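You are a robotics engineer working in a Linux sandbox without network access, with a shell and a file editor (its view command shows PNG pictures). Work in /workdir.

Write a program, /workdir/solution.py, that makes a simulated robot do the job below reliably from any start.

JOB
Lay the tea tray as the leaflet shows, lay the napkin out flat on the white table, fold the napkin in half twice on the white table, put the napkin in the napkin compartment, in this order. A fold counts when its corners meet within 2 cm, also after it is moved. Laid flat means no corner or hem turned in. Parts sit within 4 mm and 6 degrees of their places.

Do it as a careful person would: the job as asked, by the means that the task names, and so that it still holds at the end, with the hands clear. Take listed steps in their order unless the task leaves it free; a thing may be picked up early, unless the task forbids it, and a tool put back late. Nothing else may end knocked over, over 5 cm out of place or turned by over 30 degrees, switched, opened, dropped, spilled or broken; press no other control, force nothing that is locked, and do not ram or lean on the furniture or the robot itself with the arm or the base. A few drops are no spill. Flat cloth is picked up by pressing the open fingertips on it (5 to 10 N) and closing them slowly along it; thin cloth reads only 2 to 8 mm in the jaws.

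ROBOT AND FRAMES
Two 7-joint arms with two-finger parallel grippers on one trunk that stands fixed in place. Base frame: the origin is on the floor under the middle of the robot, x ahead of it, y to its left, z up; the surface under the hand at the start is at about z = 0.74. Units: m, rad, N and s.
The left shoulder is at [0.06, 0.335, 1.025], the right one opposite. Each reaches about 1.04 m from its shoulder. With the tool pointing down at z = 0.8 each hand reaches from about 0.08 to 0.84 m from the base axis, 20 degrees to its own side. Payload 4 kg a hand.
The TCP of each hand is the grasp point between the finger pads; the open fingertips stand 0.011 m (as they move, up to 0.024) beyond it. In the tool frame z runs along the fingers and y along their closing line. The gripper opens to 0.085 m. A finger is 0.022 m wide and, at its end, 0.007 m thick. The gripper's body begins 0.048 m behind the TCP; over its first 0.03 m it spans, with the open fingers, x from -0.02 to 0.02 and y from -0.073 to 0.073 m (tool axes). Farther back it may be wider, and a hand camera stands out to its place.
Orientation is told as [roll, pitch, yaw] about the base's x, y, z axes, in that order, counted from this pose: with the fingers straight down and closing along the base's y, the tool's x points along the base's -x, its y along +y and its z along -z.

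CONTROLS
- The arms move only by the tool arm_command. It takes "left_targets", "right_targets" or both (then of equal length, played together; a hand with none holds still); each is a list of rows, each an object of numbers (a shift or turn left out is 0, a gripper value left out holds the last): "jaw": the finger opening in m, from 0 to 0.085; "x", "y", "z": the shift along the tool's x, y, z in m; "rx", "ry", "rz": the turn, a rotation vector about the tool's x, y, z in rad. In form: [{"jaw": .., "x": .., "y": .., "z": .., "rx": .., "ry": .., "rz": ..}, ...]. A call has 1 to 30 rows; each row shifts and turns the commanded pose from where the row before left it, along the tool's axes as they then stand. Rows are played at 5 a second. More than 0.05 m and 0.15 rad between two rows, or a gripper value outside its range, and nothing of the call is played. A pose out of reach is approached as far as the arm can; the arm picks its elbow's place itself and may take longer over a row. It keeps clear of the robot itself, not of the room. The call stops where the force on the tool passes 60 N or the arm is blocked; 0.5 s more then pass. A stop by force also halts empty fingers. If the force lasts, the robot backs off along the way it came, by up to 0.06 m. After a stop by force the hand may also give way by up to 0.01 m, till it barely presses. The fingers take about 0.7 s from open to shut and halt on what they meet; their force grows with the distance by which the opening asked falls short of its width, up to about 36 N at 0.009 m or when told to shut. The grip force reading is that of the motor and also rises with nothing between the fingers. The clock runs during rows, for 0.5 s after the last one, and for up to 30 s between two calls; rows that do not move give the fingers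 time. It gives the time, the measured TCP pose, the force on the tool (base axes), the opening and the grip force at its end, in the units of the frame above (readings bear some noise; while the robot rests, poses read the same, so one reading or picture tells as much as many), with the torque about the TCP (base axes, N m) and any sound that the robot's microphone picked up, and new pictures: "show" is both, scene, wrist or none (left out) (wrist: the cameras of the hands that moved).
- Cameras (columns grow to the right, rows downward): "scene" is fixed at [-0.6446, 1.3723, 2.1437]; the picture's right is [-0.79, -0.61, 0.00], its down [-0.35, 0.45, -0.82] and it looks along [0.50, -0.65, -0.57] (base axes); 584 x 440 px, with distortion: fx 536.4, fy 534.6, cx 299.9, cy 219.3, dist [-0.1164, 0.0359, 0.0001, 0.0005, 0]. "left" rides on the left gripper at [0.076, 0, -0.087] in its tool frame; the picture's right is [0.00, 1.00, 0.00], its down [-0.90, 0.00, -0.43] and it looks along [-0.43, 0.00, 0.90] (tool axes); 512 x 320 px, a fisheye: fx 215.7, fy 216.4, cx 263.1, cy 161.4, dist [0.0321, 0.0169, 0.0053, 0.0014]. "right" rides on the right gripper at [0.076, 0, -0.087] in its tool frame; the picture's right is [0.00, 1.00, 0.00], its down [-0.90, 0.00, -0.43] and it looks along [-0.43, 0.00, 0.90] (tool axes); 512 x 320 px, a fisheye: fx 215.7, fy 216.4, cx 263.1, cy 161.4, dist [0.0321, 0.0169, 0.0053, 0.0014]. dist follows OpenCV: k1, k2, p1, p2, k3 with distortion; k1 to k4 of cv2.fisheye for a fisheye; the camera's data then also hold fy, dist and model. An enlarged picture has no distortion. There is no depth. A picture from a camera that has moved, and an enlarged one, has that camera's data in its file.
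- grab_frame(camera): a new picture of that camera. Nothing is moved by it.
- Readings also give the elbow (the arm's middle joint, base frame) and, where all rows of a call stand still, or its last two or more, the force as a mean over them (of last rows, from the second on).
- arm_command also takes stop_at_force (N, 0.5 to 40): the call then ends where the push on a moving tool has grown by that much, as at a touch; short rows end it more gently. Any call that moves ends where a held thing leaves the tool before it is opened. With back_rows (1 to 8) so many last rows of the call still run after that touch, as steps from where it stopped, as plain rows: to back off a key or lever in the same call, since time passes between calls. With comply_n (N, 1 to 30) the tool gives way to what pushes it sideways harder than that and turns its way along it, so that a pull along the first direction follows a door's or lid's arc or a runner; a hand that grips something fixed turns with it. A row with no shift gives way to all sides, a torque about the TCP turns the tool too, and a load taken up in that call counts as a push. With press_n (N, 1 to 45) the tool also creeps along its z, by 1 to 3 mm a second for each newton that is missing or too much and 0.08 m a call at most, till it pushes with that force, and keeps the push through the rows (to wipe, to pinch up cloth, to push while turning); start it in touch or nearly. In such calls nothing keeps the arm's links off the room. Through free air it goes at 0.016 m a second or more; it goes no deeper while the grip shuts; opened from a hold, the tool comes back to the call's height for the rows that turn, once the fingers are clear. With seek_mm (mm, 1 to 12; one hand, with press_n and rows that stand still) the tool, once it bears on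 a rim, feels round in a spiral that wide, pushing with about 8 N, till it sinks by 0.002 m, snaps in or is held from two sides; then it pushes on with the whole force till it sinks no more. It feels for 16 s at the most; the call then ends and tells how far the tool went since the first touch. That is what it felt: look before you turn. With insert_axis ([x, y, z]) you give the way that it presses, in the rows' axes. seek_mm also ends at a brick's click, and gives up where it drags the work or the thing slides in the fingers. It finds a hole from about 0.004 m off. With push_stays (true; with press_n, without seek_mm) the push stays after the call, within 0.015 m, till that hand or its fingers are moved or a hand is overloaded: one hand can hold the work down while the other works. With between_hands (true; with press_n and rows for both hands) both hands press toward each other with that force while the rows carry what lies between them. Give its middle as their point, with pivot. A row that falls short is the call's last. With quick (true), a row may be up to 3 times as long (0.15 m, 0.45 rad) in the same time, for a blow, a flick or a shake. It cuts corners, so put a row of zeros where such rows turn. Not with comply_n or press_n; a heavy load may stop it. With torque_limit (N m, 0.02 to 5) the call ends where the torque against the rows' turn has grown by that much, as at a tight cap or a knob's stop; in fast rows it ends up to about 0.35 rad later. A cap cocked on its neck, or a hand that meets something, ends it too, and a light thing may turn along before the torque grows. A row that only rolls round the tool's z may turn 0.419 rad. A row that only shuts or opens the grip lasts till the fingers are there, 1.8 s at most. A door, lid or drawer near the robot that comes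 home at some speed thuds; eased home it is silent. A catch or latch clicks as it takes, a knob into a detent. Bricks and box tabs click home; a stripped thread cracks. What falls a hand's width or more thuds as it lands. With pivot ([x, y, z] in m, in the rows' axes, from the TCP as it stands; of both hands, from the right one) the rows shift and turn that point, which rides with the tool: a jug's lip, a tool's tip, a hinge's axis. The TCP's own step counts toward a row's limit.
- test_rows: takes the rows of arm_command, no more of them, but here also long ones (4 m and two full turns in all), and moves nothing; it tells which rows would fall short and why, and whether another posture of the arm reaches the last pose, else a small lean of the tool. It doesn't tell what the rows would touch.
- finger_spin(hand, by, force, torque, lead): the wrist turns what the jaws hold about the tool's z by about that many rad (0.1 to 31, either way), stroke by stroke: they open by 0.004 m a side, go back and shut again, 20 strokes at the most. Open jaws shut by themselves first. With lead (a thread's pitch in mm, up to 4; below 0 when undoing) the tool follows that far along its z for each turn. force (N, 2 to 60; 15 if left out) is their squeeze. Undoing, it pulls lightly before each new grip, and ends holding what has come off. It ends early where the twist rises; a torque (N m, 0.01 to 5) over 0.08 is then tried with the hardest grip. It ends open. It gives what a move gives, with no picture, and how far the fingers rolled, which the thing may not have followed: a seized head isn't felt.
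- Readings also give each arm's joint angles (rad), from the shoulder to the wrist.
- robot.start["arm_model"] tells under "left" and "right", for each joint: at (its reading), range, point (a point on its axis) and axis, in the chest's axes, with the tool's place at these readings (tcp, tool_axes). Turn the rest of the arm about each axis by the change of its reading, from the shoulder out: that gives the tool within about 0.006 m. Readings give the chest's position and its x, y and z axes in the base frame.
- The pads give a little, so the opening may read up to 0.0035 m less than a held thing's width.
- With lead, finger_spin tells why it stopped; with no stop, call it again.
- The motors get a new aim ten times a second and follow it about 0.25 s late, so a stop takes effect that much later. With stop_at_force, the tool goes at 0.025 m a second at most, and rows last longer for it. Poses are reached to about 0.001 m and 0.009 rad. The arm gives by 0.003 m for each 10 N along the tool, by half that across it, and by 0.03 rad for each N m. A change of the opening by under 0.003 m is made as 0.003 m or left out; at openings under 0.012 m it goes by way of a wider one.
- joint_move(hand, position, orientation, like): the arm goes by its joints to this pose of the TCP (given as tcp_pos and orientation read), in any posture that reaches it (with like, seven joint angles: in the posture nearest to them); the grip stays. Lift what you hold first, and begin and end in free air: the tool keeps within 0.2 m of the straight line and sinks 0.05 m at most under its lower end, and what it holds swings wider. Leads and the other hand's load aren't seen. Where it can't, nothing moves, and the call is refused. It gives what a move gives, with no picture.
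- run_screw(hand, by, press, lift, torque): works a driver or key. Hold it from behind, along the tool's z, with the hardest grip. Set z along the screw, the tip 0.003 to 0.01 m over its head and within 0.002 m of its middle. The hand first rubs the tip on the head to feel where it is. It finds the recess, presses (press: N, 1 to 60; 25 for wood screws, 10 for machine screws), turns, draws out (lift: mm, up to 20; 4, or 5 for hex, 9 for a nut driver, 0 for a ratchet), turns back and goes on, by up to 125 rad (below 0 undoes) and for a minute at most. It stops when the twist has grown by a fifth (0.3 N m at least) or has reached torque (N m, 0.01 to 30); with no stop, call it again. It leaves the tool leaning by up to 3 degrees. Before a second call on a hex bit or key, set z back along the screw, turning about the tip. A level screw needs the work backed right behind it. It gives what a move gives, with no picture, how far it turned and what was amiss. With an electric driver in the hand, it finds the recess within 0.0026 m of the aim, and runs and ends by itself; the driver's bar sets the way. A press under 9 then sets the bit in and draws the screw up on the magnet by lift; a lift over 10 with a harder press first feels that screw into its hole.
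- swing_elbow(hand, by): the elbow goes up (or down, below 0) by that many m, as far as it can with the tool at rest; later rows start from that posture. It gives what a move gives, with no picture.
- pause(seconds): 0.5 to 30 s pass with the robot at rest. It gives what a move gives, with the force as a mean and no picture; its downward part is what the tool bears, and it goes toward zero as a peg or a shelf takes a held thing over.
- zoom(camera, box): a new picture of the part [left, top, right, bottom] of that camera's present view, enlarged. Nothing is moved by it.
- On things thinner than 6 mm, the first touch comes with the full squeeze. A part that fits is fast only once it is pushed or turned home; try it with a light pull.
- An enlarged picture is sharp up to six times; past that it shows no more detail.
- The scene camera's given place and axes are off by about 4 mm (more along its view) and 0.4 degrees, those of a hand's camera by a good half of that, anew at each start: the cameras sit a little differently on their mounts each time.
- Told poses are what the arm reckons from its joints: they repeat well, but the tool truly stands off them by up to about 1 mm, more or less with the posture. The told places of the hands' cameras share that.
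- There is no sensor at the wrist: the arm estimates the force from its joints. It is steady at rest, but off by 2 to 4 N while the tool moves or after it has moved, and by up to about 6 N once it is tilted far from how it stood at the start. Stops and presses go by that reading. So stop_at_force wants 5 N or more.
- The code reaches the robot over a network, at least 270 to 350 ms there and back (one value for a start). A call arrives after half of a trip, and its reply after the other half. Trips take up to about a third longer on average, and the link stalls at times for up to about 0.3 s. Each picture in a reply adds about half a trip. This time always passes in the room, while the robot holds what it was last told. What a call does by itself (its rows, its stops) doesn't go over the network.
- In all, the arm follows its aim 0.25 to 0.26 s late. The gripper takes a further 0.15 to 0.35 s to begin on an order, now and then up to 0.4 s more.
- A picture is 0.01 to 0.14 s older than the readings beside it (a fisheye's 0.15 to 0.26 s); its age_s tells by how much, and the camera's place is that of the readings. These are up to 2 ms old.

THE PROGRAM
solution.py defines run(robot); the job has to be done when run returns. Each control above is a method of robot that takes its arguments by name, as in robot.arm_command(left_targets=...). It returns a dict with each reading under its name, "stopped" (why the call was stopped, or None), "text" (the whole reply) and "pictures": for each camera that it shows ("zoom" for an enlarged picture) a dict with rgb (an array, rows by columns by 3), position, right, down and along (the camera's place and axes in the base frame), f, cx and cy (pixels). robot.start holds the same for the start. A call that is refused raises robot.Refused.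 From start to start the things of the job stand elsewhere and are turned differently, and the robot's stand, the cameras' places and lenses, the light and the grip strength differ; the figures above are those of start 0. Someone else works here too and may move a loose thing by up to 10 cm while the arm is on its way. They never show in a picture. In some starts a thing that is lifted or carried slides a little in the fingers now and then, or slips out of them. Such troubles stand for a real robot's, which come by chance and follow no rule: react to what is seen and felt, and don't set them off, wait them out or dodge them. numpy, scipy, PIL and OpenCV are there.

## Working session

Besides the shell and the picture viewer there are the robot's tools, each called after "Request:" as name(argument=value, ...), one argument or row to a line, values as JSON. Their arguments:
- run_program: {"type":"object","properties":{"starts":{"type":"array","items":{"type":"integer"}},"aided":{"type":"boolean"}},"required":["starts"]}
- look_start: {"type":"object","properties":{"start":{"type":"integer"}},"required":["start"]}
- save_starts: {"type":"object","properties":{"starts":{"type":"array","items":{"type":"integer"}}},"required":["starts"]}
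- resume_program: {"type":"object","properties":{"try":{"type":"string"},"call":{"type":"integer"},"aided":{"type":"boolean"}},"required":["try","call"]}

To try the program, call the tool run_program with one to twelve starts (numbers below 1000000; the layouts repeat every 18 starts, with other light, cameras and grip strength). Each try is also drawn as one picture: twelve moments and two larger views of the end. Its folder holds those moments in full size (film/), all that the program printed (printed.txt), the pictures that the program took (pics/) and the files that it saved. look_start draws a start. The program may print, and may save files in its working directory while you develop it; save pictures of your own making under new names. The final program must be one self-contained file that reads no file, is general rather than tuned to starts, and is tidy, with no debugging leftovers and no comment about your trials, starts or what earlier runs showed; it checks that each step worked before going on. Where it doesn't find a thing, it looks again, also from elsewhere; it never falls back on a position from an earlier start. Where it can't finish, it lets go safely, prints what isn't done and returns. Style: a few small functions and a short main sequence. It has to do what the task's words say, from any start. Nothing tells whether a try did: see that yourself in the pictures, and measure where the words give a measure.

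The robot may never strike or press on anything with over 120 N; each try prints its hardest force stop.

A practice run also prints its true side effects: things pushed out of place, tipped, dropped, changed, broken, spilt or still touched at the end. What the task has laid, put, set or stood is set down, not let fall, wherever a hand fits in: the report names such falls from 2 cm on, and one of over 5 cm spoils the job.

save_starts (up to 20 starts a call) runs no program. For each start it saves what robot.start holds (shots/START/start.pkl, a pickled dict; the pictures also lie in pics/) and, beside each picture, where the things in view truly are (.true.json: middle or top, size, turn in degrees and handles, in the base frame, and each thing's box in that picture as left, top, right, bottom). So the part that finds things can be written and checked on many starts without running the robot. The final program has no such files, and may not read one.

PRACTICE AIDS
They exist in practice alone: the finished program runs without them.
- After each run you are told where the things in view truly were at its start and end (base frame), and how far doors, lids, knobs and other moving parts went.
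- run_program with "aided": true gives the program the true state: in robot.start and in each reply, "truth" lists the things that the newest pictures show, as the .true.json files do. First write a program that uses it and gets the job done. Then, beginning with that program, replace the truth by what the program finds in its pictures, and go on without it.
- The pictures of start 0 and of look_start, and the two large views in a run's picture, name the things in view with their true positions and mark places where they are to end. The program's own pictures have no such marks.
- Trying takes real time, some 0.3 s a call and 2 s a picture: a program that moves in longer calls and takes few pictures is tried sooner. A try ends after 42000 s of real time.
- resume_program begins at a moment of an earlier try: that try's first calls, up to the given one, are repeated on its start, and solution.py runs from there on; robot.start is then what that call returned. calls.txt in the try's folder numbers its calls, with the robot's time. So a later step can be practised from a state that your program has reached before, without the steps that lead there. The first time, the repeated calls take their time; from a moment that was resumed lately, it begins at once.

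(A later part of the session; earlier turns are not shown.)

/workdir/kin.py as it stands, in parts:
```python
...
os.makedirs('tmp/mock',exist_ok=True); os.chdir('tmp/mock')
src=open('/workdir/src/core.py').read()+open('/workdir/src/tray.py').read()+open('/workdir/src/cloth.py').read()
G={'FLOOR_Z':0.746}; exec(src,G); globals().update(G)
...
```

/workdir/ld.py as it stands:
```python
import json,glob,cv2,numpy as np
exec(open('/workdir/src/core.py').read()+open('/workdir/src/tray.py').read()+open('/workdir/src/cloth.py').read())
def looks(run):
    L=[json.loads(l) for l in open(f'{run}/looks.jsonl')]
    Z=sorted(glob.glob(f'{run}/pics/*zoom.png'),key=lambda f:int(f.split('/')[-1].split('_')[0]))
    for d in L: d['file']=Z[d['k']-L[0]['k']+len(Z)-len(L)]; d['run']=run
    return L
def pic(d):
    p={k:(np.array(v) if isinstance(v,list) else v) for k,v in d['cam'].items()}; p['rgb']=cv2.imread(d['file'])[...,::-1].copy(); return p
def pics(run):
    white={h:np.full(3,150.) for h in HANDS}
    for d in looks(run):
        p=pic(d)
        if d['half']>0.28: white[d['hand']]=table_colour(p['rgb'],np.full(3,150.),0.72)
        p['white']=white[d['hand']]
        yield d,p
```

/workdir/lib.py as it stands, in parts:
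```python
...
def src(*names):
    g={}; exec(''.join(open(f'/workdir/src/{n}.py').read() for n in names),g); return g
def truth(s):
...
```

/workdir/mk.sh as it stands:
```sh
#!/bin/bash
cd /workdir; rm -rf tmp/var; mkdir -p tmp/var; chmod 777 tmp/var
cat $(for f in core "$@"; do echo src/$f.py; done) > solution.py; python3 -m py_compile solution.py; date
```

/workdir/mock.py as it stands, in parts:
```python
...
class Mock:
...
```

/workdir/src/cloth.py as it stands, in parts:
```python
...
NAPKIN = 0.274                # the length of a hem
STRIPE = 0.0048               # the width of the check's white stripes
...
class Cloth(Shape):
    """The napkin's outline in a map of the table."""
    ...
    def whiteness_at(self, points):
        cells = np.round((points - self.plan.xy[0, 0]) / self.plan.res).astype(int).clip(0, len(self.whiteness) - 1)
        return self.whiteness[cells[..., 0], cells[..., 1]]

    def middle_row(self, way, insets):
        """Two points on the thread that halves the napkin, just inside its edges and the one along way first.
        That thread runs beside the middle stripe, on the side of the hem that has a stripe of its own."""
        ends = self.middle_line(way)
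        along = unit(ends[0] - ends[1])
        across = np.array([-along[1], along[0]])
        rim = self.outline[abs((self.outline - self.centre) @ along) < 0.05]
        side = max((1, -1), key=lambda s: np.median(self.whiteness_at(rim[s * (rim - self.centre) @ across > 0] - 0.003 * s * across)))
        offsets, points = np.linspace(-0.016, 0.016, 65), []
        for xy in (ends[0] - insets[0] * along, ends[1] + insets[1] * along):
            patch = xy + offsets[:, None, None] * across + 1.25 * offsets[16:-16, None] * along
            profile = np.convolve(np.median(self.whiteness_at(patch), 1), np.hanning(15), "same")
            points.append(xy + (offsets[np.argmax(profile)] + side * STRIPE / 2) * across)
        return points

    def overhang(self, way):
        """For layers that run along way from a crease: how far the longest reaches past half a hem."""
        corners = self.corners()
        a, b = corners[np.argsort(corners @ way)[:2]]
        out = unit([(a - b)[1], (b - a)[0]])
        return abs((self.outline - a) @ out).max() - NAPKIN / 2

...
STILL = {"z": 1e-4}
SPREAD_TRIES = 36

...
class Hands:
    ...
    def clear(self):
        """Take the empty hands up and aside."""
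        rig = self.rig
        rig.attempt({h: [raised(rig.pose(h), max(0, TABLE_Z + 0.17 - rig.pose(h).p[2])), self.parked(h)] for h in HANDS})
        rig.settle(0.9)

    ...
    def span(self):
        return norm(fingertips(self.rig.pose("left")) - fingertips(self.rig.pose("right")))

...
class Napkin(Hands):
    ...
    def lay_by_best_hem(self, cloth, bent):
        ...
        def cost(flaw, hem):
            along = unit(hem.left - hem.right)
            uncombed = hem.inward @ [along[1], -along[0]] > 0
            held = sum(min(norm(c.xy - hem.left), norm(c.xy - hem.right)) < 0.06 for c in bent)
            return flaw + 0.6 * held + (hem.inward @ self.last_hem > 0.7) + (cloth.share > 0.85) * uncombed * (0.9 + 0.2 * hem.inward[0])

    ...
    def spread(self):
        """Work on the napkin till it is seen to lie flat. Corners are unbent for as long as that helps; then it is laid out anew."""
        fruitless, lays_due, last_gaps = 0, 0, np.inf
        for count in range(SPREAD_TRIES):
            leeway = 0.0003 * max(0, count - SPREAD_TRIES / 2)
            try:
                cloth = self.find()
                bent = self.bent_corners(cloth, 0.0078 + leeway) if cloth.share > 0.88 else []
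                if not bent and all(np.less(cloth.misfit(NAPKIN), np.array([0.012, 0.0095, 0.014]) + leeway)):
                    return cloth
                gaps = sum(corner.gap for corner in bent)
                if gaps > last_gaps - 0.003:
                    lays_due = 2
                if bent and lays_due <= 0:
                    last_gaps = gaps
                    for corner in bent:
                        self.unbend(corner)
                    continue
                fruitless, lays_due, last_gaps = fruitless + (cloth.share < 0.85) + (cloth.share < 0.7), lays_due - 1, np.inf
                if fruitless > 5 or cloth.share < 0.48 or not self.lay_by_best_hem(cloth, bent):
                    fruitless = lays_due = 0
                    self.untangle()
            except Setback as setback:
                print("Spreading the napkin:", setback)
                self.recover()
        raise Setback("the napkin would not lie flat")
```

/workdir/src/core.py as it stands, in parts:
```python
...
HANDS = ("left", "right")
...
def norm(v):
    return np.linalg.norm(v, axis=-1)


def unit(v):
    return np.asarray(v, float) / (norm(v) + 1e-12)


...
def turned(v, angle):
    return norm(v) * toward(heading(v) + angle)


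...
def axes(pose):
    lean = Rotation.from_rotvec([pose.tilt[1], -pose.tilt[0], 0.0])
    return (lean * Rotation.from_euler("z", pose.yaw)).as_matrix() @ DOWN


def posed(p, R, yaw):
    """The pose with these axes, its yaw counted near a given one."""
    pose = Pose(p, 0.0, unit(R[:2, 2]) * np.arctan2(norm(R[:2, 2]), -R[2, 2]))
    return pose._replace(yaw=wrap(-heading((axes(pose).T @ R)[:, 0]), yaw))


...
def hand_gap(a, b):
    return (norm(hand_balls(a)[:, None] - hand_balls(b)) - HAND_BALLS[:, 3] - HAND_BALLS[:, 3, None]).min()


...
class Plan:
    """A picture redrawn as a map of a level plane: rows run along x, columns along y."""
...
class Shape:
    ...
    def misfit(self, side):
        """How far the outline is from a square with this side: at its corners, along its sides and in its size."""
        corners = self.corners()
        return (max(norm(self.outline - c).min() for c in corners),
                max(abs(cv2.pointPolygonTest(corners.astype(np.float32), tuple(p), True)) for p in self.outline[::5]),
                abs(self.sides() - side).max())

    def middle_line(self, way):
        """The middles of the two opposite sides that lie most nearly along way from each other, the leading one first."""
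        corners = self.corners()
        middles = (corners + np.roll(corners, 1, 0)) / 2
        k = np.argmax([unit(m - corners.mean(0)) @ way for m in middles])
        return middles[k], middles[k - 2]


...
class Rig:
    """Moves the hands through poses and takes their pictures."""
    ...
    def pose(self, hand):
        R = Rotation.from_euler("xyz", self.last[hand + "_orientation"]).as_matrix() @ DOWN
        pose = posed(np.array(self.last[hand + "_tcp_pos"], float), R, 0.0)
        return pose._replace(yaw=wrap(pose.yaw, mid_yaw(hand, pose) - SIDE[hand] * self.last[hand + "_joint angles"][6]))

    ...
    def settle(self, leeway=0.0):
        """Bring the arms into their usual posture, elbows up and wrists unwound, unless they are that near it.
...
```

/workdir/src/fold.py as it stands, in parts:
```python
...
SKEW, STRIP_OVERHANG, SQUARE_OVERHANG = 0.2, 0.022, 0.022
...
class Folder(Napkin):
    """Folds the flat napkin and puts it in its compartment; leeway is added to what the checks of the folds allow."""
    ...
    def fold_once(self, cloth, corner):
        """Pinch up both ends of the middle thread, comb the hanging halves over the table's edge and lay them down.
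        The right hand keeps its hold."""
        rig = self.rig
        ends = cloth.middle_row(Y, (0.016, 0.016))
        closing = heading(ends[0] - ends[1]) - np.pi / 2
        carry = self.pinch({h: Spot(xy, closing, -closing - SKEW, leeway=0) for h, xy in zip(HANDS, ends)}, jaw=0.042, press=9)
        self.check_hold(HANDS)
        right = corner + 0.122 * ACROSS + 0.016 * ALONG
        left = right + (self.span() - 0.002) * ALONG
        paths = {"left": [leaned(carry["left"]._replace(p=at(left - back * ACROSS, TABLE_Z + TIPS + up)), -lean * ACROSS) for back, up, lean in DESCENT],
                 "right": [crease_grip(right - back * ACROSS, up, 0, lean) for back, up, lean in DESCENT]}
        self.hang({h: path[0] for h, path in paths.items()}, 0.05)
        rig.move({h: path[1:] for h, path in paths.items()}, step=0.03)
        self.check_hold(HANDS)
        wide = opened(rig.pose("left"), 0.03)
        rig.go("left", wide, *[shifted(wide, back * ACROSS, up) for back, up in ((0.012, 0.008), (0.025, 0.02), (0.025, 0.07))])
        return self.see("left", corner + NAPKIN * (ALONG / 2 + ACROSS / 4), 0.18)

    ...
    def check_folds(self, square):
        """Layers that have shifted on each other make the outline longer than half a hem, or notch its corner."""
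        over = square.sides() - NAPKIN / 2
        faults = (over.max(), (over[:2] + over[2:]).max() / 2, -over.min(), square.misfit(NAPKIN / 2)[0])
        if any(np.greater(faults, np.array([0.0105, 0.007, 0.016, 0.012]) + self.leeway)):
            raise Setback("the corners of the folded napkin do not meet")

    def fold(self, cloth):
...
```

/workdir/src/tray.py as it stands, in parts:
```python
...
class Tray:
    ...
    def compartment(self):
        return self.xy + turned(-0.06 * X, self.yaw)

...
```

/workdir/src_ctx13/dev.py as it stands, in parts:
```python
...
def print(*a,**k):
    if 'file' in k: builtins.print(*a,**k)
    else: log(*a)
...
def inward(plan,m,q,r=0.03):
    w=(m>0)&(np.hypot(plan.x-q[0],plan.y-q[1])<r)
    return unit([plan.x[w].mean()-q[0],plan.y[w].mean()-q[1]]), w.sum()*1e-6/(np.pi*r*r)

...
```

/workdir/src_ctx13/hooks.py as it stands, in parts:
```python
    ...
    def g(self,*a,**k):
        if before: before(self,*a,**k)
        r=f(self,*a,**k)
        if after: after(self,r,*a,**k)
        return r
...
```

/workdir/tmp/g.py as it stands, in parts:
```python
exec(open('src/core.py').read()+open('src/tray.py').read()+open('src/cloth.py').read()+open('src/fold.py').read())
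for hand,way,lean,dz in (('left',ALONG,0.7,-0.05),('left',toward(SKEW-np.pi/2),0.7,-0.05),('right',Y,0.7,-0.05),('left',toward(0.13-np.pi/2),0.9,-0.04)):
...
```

```bash
cd /workdir && cp -r src src_ctx14 && python3 - <<'EOF'
import re
p='src/cloth.py'; s=open(p).read()
old=s[s.index("    def middle_row(self, way, insets):"):s.index("    def overhang(self, way):")]
new='''    def striped_hem(self, along):
        """Of the two hems that run this way, one has a white stripe of its own: the way from the middle to that one."""
        rim = self.outline[abs((self.outline - self.centre) @ along) < 0.05]
        across = turned(along, np.pi / 2)
        return max((across, -across), key=lambda out: np.median(self.whiteness_at(rim[(rim - self.centre) @ out > 0] - 0.003 * out)))

    def middle_thread(self, way, inset):
        """Two points on the thread that halves the napkin, just inside its edges and the one along way first.
        That thread runs beside the middle stripe, on the side of the striped hem."""
        ends = self.middle_line(way)
        along = unit(ends[0] - ends[1])
        across = self.striped_hem(along)
        offsets, points = np.linspace(-0.016, 0.016, 65), []
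        for xy in (ends[0] - inset * along, ends[1] + inset * along):
            patch = xy + offsets[:, None, None] * across + 1.25 * offsets[16:-16, None] * along
            profile = np.convolve(np.median(self.whiteness_at(patch), 1), np.hanning(15), "same")
            points.append(xy + (offsets[np.argmax(profile)] + STRIPE / 2) * across)
        return points

'''
s=s.replace(old,new)
s=s.replace("return flaw + 0.6 * held + (hem.inward @ self.last_hem > 0.7) + (cloth.share > 0.85) * uncombed * (0.9 + 0.2 * hem.inward[0])",
"return flaw + 0.6 * held + 3 * (hem.inward @ self.last_hem > 0.7) + (cloth.share > 0.85) * uncombed * (0.9 + 0.2 * hem.inward[0])")
s=s.replace("fruitless, lays_due, last_gaps = fruitless + (cloth.share < 0.85) + (cloth.share < 0.7), lays_due - 1, np.inf",
"fruitless += 2 if cloth.share < 0.7 else 1 if cloth.share < 0.85 else 0.7\n                lays_due, last_gaps = lays_due - 1, np.inf")
s=s.replace("SPREAD_TRIES = 36","SPREAD_TRIES = 44")
s=s.replace("leeway = 0.0003 * max(0, count - SPREAD_TRIES / 2)","leeway = 0.00025 * max(0, count - SPREAD_TRIES / 2)")
open(p,'w').write(s)
p='src/fold.py'; s=open(p).read()
s=s.replace('''        """Pinch up both ends of the middle thread, comb the hanging halves over the table's edge and lay them down.
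        The right hand keeps its hold."""
        rig = self.rig
        ends = cloth.middle_row(Y, (0.016, 0.016))
''','''        """Pinch up both ends of a middle thread, comb the hanging halves over the table's edge and lay them down; the right hand
        keeps its hold. The weave gives along one diagonal, so the thread is taken that puts the striped corner far right or near left."""
        rig = self.rig
        striped = cloth.striped_hem(X) + cloth.striped_hem(Y)
        ends = cloth.middle_thread(Y if striped.prod() < 0 else X, 0.016)
''')
s=s.replace("np.array([0.0105, 0.007, 0.016, 0.012])","np.array([0.0085, 0.006, 0.014, 0.009])")
open(p,'w').write(s)
EOF
grep -n "middle_row" src/*.py | grep -v '^src/[efghkm][0-9]' ; cat kin.py | head -60; cat mock.py | head -70
```

```text
import sys,os,runpy,numpy as np,mock
os.makedirs('tmp/mock',exist_ok=True); os.chdir('tmp/mock')
src=open('/workdir/src/core.py').read()+open('/workdir/src/tray.py').read()+open('/workdir/src/cloth.py').read()
G={'FLOOR_Z':0.746}; exec(src,G); globals().update(G)
def fake(c,sx,sy,ang=0):
    o=Cloth.__new__(Cloth); g=np.stack(np.meshgrid(np.arange(-sx/2,sx/2,.002),np.arange(-sy/2,sy/2,.002),indexing='ij'),-1)
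    R=np.array([[np.cos(ang),-np.sin(ang)],[np.sin(ang),np.cos(ang)]])
    o.inside=g.reshape(-1,2)@R.T+c; o.outline=np.vstack([g[0],g[:,-1],g[-1,::-1],g[::-1,0]])@R.T+c; o.centre=np.array(c); o.cell=4e-6; o.area=sx*sy; o.share=o.area/NAPKIN**2
    def mr(way,inset):
        e=o.middle_line(way); a=unit(e[0]-e[1]); return [e[0]-inset*a,e[1]+inset*a]
    o.middle_row=mr
    return o
seen=set()
for st in range(18):
    m=mock.Mock(st); T=tuple([t for t in m.start['truth'] if t['name']=='white table'][0]['top'][:2])
    if T in seen: continue
    seen.add(T); tray=np.array(T)-[.14,.2]; print('== start',st,tray.round(3))
    rig=Rig(m); rig.settle(); nap=Napkin(rig,tray); gap=[1]
    old=rig.rows
    def rows(ways,step):
        r=old(ways,step)
        if len(r)==2:
            P={h:(rig.pose(h).p,axes(rig.pose(h))) for h in HANDS}
            for i in range(len(r['left'])):
                for h in HANDS:
                    w=r[h][i]; p,R=P[h]; P[h]=(p+R@[w['x'],w['y'],w['z']],R@Rotation.from_rotvec([w['rx'],w['ry'],w['rz']]).as_matrix())
                gap[0]=min(gap[0],hand_gap(*[posed(*P[h],0) for h in HANDS]))
        return r
    rig.rows=rows
    nap.check_hold=lambda *a:None
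    def do(tag,f):
        nap.clear(); gap[0]=1
        try: r=f()
        except Setback as e: print('  ',tag,'SETBACK',e); return
        if gap[0]<0.012: print('  ',tag,'gap %.3f'%gap[0])
    for x in (nap.back-0.13,nap.edge+0.162):
        c=fake([x,nap.right+0.137],.274,.274)
        for fl,h in c.hems():
            if fl<0.4: do(('lay',round(x,2),h.inward.round(1).tolist()),lambda: nap.lay_by(h))
        cx=np.clip(0.53,tray[0]-0.03,tray[0]+0.01)
        strip=fake([cx-0.06,nap.right+.137],.14,.274); nap.find=lambda: strip
        do('fold1',lambda: nap.fold_once(c))
        for k in c.corners(): do(('turn',k.round(2)),lambda: nap.turn_out(k,unit(c.centre-k),0.015))
    sq=fake([cx-0.06,max(nap.right+.083,.1)+.06],.14,.14); nap.neaten=lambda *a: fake(nap.compartment+[0,.015],.14,.14)
    do('fold2',lambda: nap.fold_twice(strip))
    for s,z in ((sq,.74),(nap.neaten(),.746)):
        do('iron',lambda: nap.iron(s,z))
        for w in (Y,-X): do(('nudge',w,z),lambda: nap.nudge(s,w,z))
    do('stow',lambda: nap.stow(sq))
"""Kinematic stand-in: checks row limits, reach and joint ranges; replays one picture."""
import pickle,json,numpy as np,sys,glob,cv2
from scipy.spatial.transform import Rotation as Ro
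DOWN=np.diag([-1.,1,-1])
class Mock:
    class Refused(Exception): pass
    def __init__(s,start):
        d=pickle.load(open(f'/workdir/shots/{start}/start.pkl','rb')); s.start=d; s.m=d['arm_model']
        T={}
        for c in ('scene','left','right'):
            for t in json.load(open(f'/workdir/shots/{start}/pics/000_{c}.true.json'))['things']: T[t['name']]=t
        d['truth']=list(T.values()); s.q={h:np.array(s.m[h]['at']) for h in ('left','right')}; s.jaw={'left':.085,'right':.085}; s.t=0
    def fk(s,h,q):
        m=s.m[h]; R=np.eye(3); p=np.zeros(3); P=[];A=[]
        for i in range(7):
            a=np.array(m['axis'][i]); a=a/np.linalg.norm(a); o=np.array(m['point'][i])
            P.append(R@o+p); A.append(R@a)
            Q=Ro.from_rotvec(a*(q[i]-m['at'][i])).as_matrix(); p=p+R@(o-Q@o); R=R@Q
        z=np.array([0,0,1.025])
        return R@m['tcp']+p+z, Ro.from_matrix(R@np.array(m['tool_axes']).T).as_matrix(), np.array(P)+z, np.array(A)
    def ik(s,h,p,R,q):
        lo,hi=np.array(s.m[h]['range']).T
        for _ in range(40):
            c,S,P,A=s.fk(h,q); e=np.r_[p-c,0.3*Ro.from_matrix(R@S.T).as_rotvec()]
            if np.linalg.norm(e)<2e-4: break
            J=np.vstack([np.cross(A,c-P).T,0.3*A.T]); dq=J.T@np.linalg.solve(J@J.T+1e-4*np.eye(6),e)
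            free=~(((q+dq)>hi)|((q+dq)<lo))
            if not free.all(): J=J*free; dq=J.T@np.linalg.solve(J@J.T+1e-4*np.eye(6),e)
            q=np.clip(q+dq*min(1,0.3/abs(dq).max()),lo,hi)
        return q,np.linalg.norm(e)
    def reply(s,text=''):
        r={'stopped':None,'text':text,'time':round(s.t,1),'truth':s.start['truth'],'pictures':{}}
        for h in s.q:
            p,R,P,A=s.fk(h,s.q[h]); r[h+'_tcp_pos']=p.round(4).tolist(); r[h+'_orientation']=Ro.from_matrix(R@DOWN).as_euler('xyz').round(4).tolist()
            r[h+'_gripper_width']=max(s.jaw[h],0.003); r[h+'_joint angles']=s.q[h].round(2).tolist(); r[h+'_contact_force']=[0,0,0]; r[h+'_elbow']=P[3].round(3).tolist()
        return r
    def arm_command(s,left_targets=None,right_targets=None,**k):
        for h,rows in (('left',left_targets),('right',right_targets)):
            if not rows: continue
            assert len(rows)<=30; p,R=s.fk(h,s.q[h])[:2]
            for i,r in enumerate(rows):
                d=np.array([r.get(a,0) for a in 'xyz']); w=np.array([r.get('r'+a,0) for a in 'xyz']); f=3 if k.get('quick') else 1
                assert np.linalg.norm(d)<=.05*f and np.linalg.norm(w)<=.15*f,(d,w)
                p=p+R@d; R=R@Ro.from_rotvec(w).as_matrix(); s.jaw[h]=r.get('jaw',s.jaw[h])
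                s.q[h],e=s.ik(h,p,R,s.q[h])
                lo,hi=np.array(s.m[h]['range']).T
                if e>2e-3 or ((s.q[h]>hi-.01)|(s.q[h]<lo+.01)).any(): print('MOCK limit t=%.0f'%s.t,h,'row',i,p.round(3),round(e,3),s.q[h].round(2))
        if k.get('press_n'): pass
        s.t+=len(left_targets or right_targets)*.2+.9
        return s.reply()
    def joint_move(s,hand,position,orientation,like=None):
        s.q[hand],e=s.ik(hand,np.array(position),Ro.from_euler('xyz',orientation).as_matrix()@DOWN,np.array(like)); s.t+=3
        return s.reply()
    def swing_elbow(s,hand,by): return s.reply()
    def pause(s,seconds): return s.reply()
    def grab_frame(s,camera): return s.reply()
    def zoom(s,camera,box):
        r=s.reply(); p,R=s.fk(camera,s.q[camera])[:2]; o=p+R@[0.076,0,-0.087]
        im=np.full((512,512,3),170,np.uint8); k=int(0.07/(o[2]-0.74)*300)
        cv2.fillPoly(im,[np.array([[256-k,256],[256,256-k],[256+k,256],[256,256+k]])],(150,110,30))
        r['pictures']={'zoom':dict(rgb=im,position=o,right=np.array([0,-1.,0]),down=np.array([-1.,0,0]),along=np.array([0,0,-1.]),f=300,cx=256,cy=256)}; return r
if __name__=='__main__':
    import os,runpy
    os.makedirs('/workdir/tmp/mock',exist_ok=True); os.chdir('/workdir/tmp/mock')
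    for st in sys.argv[1:]:
        if os.path.exists('log.txt'): os.remove('log.txt')
        print('== start',st); runpy.run_path('/workdir/solution.py')['run'](Mock(int(st)))
        if os.path.exists('log.txt'): print(open('log.txt').read())
```

```bash
cd /workdir && cat > tmp/kin2.py <<'EOF'
import sys,os,numpy as np,mock
src=''.join(open(f'/workdir/src/{n}.py').read() for n in ('core','tray','cloth','fold'))
G={}; exec(src,G); globals().update(G)
def fake(c,sx,sy,ang,sign):
    o=Cloth.__new__(Cloth); g=np.stack(np.meshgrid(np.arange(-sx/2,sx/2,.002),np.arange(-sy/2,sy/2,.002),indexing='ij'),-1)
    R=np.array([[np.cos(ang),-np.sin(ang)],[np.sin(ang),np.cos(ang)]])
    o.inside=g.reshape(-1,2)@R.T+c; o.outline=np.vstack([g[0],g[:,-1],g[-1,::-1],g[::-1,0]])@R.T+c; o.centre=np.array(c); o.cell=4e-6; o.area=sx*sy; o.share=o.area/NAPKIN**2
    def mr(way,inset):
        e=o.middle_line(way); a=unit(e[0]-e[1]); return [e[0]-inset*a,e[1]+inset*a]
    o.middle_thread=mr; o.striped_hem=lambda a: sign*Y if a[0] else X
    return o
seen=set()
for st in range(18):
    m=mock.Mock(st); T=tuple([t for t in m.start['truth'] if t['name']=='white table'][0]['top'][:2])
    if T in seen: continue
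    seen.add(T); tray=np.array(T)-[.14,.2]; print('== start',st,tray.round(3))
    rig=Rig(m); rig.settle(); nap=Folder(rig,tray,tray[0]-.21,0); gap=[1]
    old=rig.rows
    def rows(ways,step):
        r=old(ways,step)
        if len(r)==2:
            P={h:(rig.pose(h).p,axes(rig.pose(h))) for h in HANDS}
            for i in range(len(r['left'])):
                for h in HANDS:
                    w=r[h][i]; p,R=P[h]; P[h]=(p+R@[w['x'],w['y'],w['z']],R@Rotation.from_rotvec([w['rx'],w['ry'],w['rz']]).as_matrix())
                gap[0]=min(gap[0],hand_gap(*[posed(*P[h],0) for h in HANDS]))
        return r
    rig.rows=rows
    nap.check_hold=lambda *a:None; nap.see=lambda *a,**k:None
    op=nap.pinch; note=[]
    def pinch(*a,**k):
        c=op(*a,**k); note.append(' '.join('%s y%.0f>%.0f t%.0f'%(h[0],np.degrees(rig.pose(h).yaw),np.degrees(c[h].yaw),np.degrees(norm(rig.pose(h).tilt))) for h in HANDS)); return c
    nap.pinch=pinch
    for x,ang in ((nap.back-0.14,0.12),(nap.back-0.14,-0.12),(nap.edge+0.175,0)):
      for sign in (1,):
        nap.clear(); gap[0]=1; note.clear()
        corner = np.array([nap.edge - STRIP_OVERHANG, max(0.02, nap.right - 0.01, 0.31 - 0.8 * nap.edge)])
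        try: nap.fold_once(fake([x,nap.right+0.137],.274,.274,ang,sign),corner)
        except Setback as e: print('  SETBACK',e)
        print('  ',round(x,2),ang,sign,*note,'gap %.3f'%gap[0],'span %.3f'%nap.span())
EOF
PYTHONPATH=.:$PYTHONPATH python3 tmp/kin2.py 2>&1 | cut -c1-160 | head -80
```

```text
== start 0 [ 0.455 -0.13 ]
   0.46 0.12 1 l y187>259 t0 r y-173>-101 t0 gap 0.057 span 0.251
   0.46 -0.12 1 l y173>259 t0 r y-187>-101 t0 gap 0.055 span 0.251
   0.42 0 1 l y180>259 t0 r y-180>-101 t0 gap 0.056 span 0.251
== start 1 [ 0.605 -0.18 ]
MOCK limit t=27 left row 4 [0.569 0.239 0.845] 0.0 [ 0.31  1.26  0.57  0.57 -0.43  2.03 -1.36]
   0.56 0.12 1 l y187>259 t0 r y-173>-101 t0 gap 0.057 span 0.251
MOCK limit t=29 left row 0 [0.569 0.239 0.861] 0.0 [ 0.28  1.23  0.42  0.56 -0.31  2.04 -1.41]
MOCK limit t=29 left row 1 [0.569 0.239 0.878] 0.001 [ 0.18  1.2   0.01  0.55  0.    2.04 -1.54]
MOCK limit t=29 left row 2 [0.569 0.239 0.894] 0.004 [ 0.18  1.16  0.01  0.57  0.    2.04 -1.54]
MOCK limit t=29 left row 3 [0.569 0.239 0.91 ] 0.008 [ 0.18  1.12  0.01  0.59  0.    2.04 -1.54]
   0.56 -0.12 1 l y173>259 t0 r y-187>-101 t0 gap 0.055 span 0.251
MOCK limit t=54 left row 0 [0.569 0.239 0.861] 0.0 [ 0.28  1.23  0.43  0.56 -0.31  2.04 -1.41]
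MOCK limit t=54 left row 1 [0.569 0.239 0.878] 0.001 [ 0.18  1.2   0.01  0.55  0.    2.04 -1.54]
MOCK limit t=54 left row 2 [0.569 0.239 0.894] 0.004 [ 0.18  1.16  0.01  0.57  0.    2.04 -1.54]
MOCK limit t=54 left row 3 [0.569 0.239 0.91 ] 0.008 [ 0.18  1.13  0.01  0.59  0.    2.04 -1.54]
   0.57 0 1 l y180>259 t0 r y-180>-101 t0 gap 0.056 span 0.251
== start 2 [ 0.555 -0.18 ]
   0.56 0.12 1 l y187>259 t0 r y-173>-101 t0 gap 0.057 span 0.251
   0.56 -0.12 1 l y173>259 t0 r y-187>-101 t0 gap 0.055 span 0.251
   0.52 0 1 l y180>259 t0 r y-180>-101 t0 gap 0.056 span 0.251
== start 3 [ 0.605 -0.13 ]
   0.56 0.12 1 l y187>259 t0 r y-173>-101 t0 gap 0.057 span 0.251
MOCK limit t=29 left row 2 [0.569 0.259 0.894] 0.006 [ 0.16  1.15  0.04  0.6   0.    2.03 -1.5 ]
MOCK limit t=29 left row 3 [0.569 0.259 0.91 ] 0.011 [ 0.16  1.12  0.04  0.62  0.    2.03 -1.5 ]
   0.56 -0.12 1 l y173>259 t0 r y-187>-101 t0 gap 0.055 span 0.251
MOCK limit t=54 left row 0 [0.569 0.259 0.861] 0.0 [ 0.29  1.23  0.55  0.59 -0.38  2.04 -1.33]
MOCK limit t=54 left row 1 [0.569 0.259 0.878] 0.0 [ 0.16  1.19  0.05  0.56 -0.01  2.04 -1.5 ]
MOCK limit t=54 left row 2 [0.569 0.259 0.894] 0.005 [ 0.16  1.16  0.04  0.58  0.    2.04 -1.5 ]
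MOCK limit t=54 left row 3 [0.569 0.259 0.91 ] 0.009 [ 0.16  1.12  0.04  0.61  0.    2.04 -1.5 ]
   0.57 0 1 l y180>259 t0 r y-180>-101 t0 gap 0.056 span 0.251
== start 6 [ 0.555 -0.13 ]
   0.56 0.12 1 l y187>259 t0 r y-173>-101 t0 gap 0.057 span 0.251
   0.56 -0.12 1 l y173>259 t0 r y-187>-101 t0 gap 0.055 span 0.251
   0.52 0 1 l y180>259 t0 r y-180>-101 t0 gap 0.056 span 0.251
== start 7 [ 0.505 -0.08 ]
   0.52 0.12 1 l y187>259 t0 r y-173>-101 t0 gap 0.057 span 0.251
   0.52 -0.12 1 l y173>259 t0 r y-187>-101 t0 gap 0.055 span 0.251
   0.47 0 1 l y180>259 t0 r y-180>-101 t0 gap 0.056 span 0.251
== start 8 [ 0.555 -0.23 ]
   0.56 0.12 1 l y187>259 t0 r y-173>-101 t0 gap 0.057 span 0.251
   0.56 -0.12 1 l y173>259 t0 r y-187>-101 t0 gap 0.055 span 0.251
   0.52 0 1 l y180>259 t0 r y-180>-101 t0 gap 0.056 span 0.251
== start 10 [ 0.505 -0.13 ]
   0.52 0.12 1 l y187>259 t0 r y-173>-101 t0 gap 0.057 span 0.251
   0.52 -0.12 1 l y173>259 t0 r y-187>-101 t0 gap 0.055 span 0.251
   0.47 0 1 l y180>259 t0 r y-180>-101 t0 gap 0.056 span 0.251
== start 11 [ 0.505 -0.23 ]
   0.52 0.12 1 l y187>259 t0 r y-173>-101 t0 gap 0.057 span 0.251
   0.52 -0.12 1 l y173>259 t0 r y-187>-101 t0 gap 0.055 span 0.251
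   0.47 0 1 l y180>259 t0 r y-180>-101 t0 gap 0.056 span 0.251
== start 14 [ 0.455 -0.18 ]
   0.46 0.12 1 l y187>259 t0 r y-173>-101 t0 gap 0.057 span 0.251
   0.46 -0.12 1 l y173>259 t0 r y-187>-101 t0 gap 0.055 span 0.251
   0.42 0 1 l y180>259 t0 r y-180>-101 t0 gap 0.056 span 0.251
```

```bash
cd /workdir && cat > tmp/par2.py <<'EOF'
import sys
from ld import *
bad=0;n=0;E=[]
for run in sys.argv[1:]:
  for r in sorted(glob.glob(f'runs/{run}_start*')):
    for d,p in pics(r):
        if not d['napkin'] or d['napkin']['lies_open']<0.9 or d['half']<0.25 or d['hand']!='left': continue
        try: c=Cloth(Plan(p,d['centre'][:2],d['half']*1.1,d['centre'][2]))
        except Setback: continue
        if c.share<0.9 or max(c.misfit(NAPKIN))>0.014: continue
        t=np.array(d['napkin']['own_corners'])[:,:2]
        A=np.argmax(t@[1,-1]); s=c.striped_hem(X)+c.striped_hem(Y); n+=1
        bad+=(s.prod()<0)!=(A%2==0)
        row=[]
        for w in (X,Y):
            e=c.middle_thread(w,0.016); mid=(t+np.roll(t,1,0))/2; a=c.striped_hem(unit(e[0]-e[1]))
            row+=[(q-mid[np.argmin(norm(mid-q))])@a for q in e]
        E.append(row)
print(n,bad); E=1000*np.array(E); print(E.mean(0).round(1),E.std(0).round(1),abs(E).max(0).round(1))
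EOF
PYTHONPATH=.:$PYTHONPATH python3 tmp/par2.py 078 071
```

```text
62 0
[ 0.2  1.1  0.7 -0.1] [3.  3.2 4.2 2.5] [ 7.  12.9 10.1  7.8]
```

```bash
cd /workdir && ./mk.sh tray cloth fold main && python3 - <<'EOF'
import ast,re
s=open('solution.py').read(); t=ast.parse(s)
names=[n.name for n in ast.walk(t) if isinstance(n,(ast.FunctionDef,ast.ClassDef))]+[x.id for n in t.body if isinstance(n,ast.Assign) for tg in n.targets for x in ast.walk(tg) if isinstance(x,ast.Name)]
print([n for n in set(names) if len(re.findall(r'\b'+n+r'\b',s))<2], len(s.split('\n')))
EOF
python3 -m pyflakes solution.py 2>&1 | head; head -5 solution.py
```

```text
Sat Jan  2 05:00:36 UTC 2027
[] 1368
python3.13: No module named pyflakes
from collections import namedtuple
from itertools import cycle, permutations

import cv2
import numpy as np
```

```bash
cd /workdir && python3 - <<'EOF'
p='src/core.py'; s=open(p).read()
s='''"""Lays the tea tray, spreads the napkin, folds it twice and puts it in its compartment.

Everything is found in pictures of the hands' cameras, and each step is checked by a picture or by the jaws' opening.
"""
'''+s
open(p,'w').write(s)
EOF
./mk.sh tray cloth fold main
```

```text
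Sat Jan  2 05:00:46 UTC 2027
```

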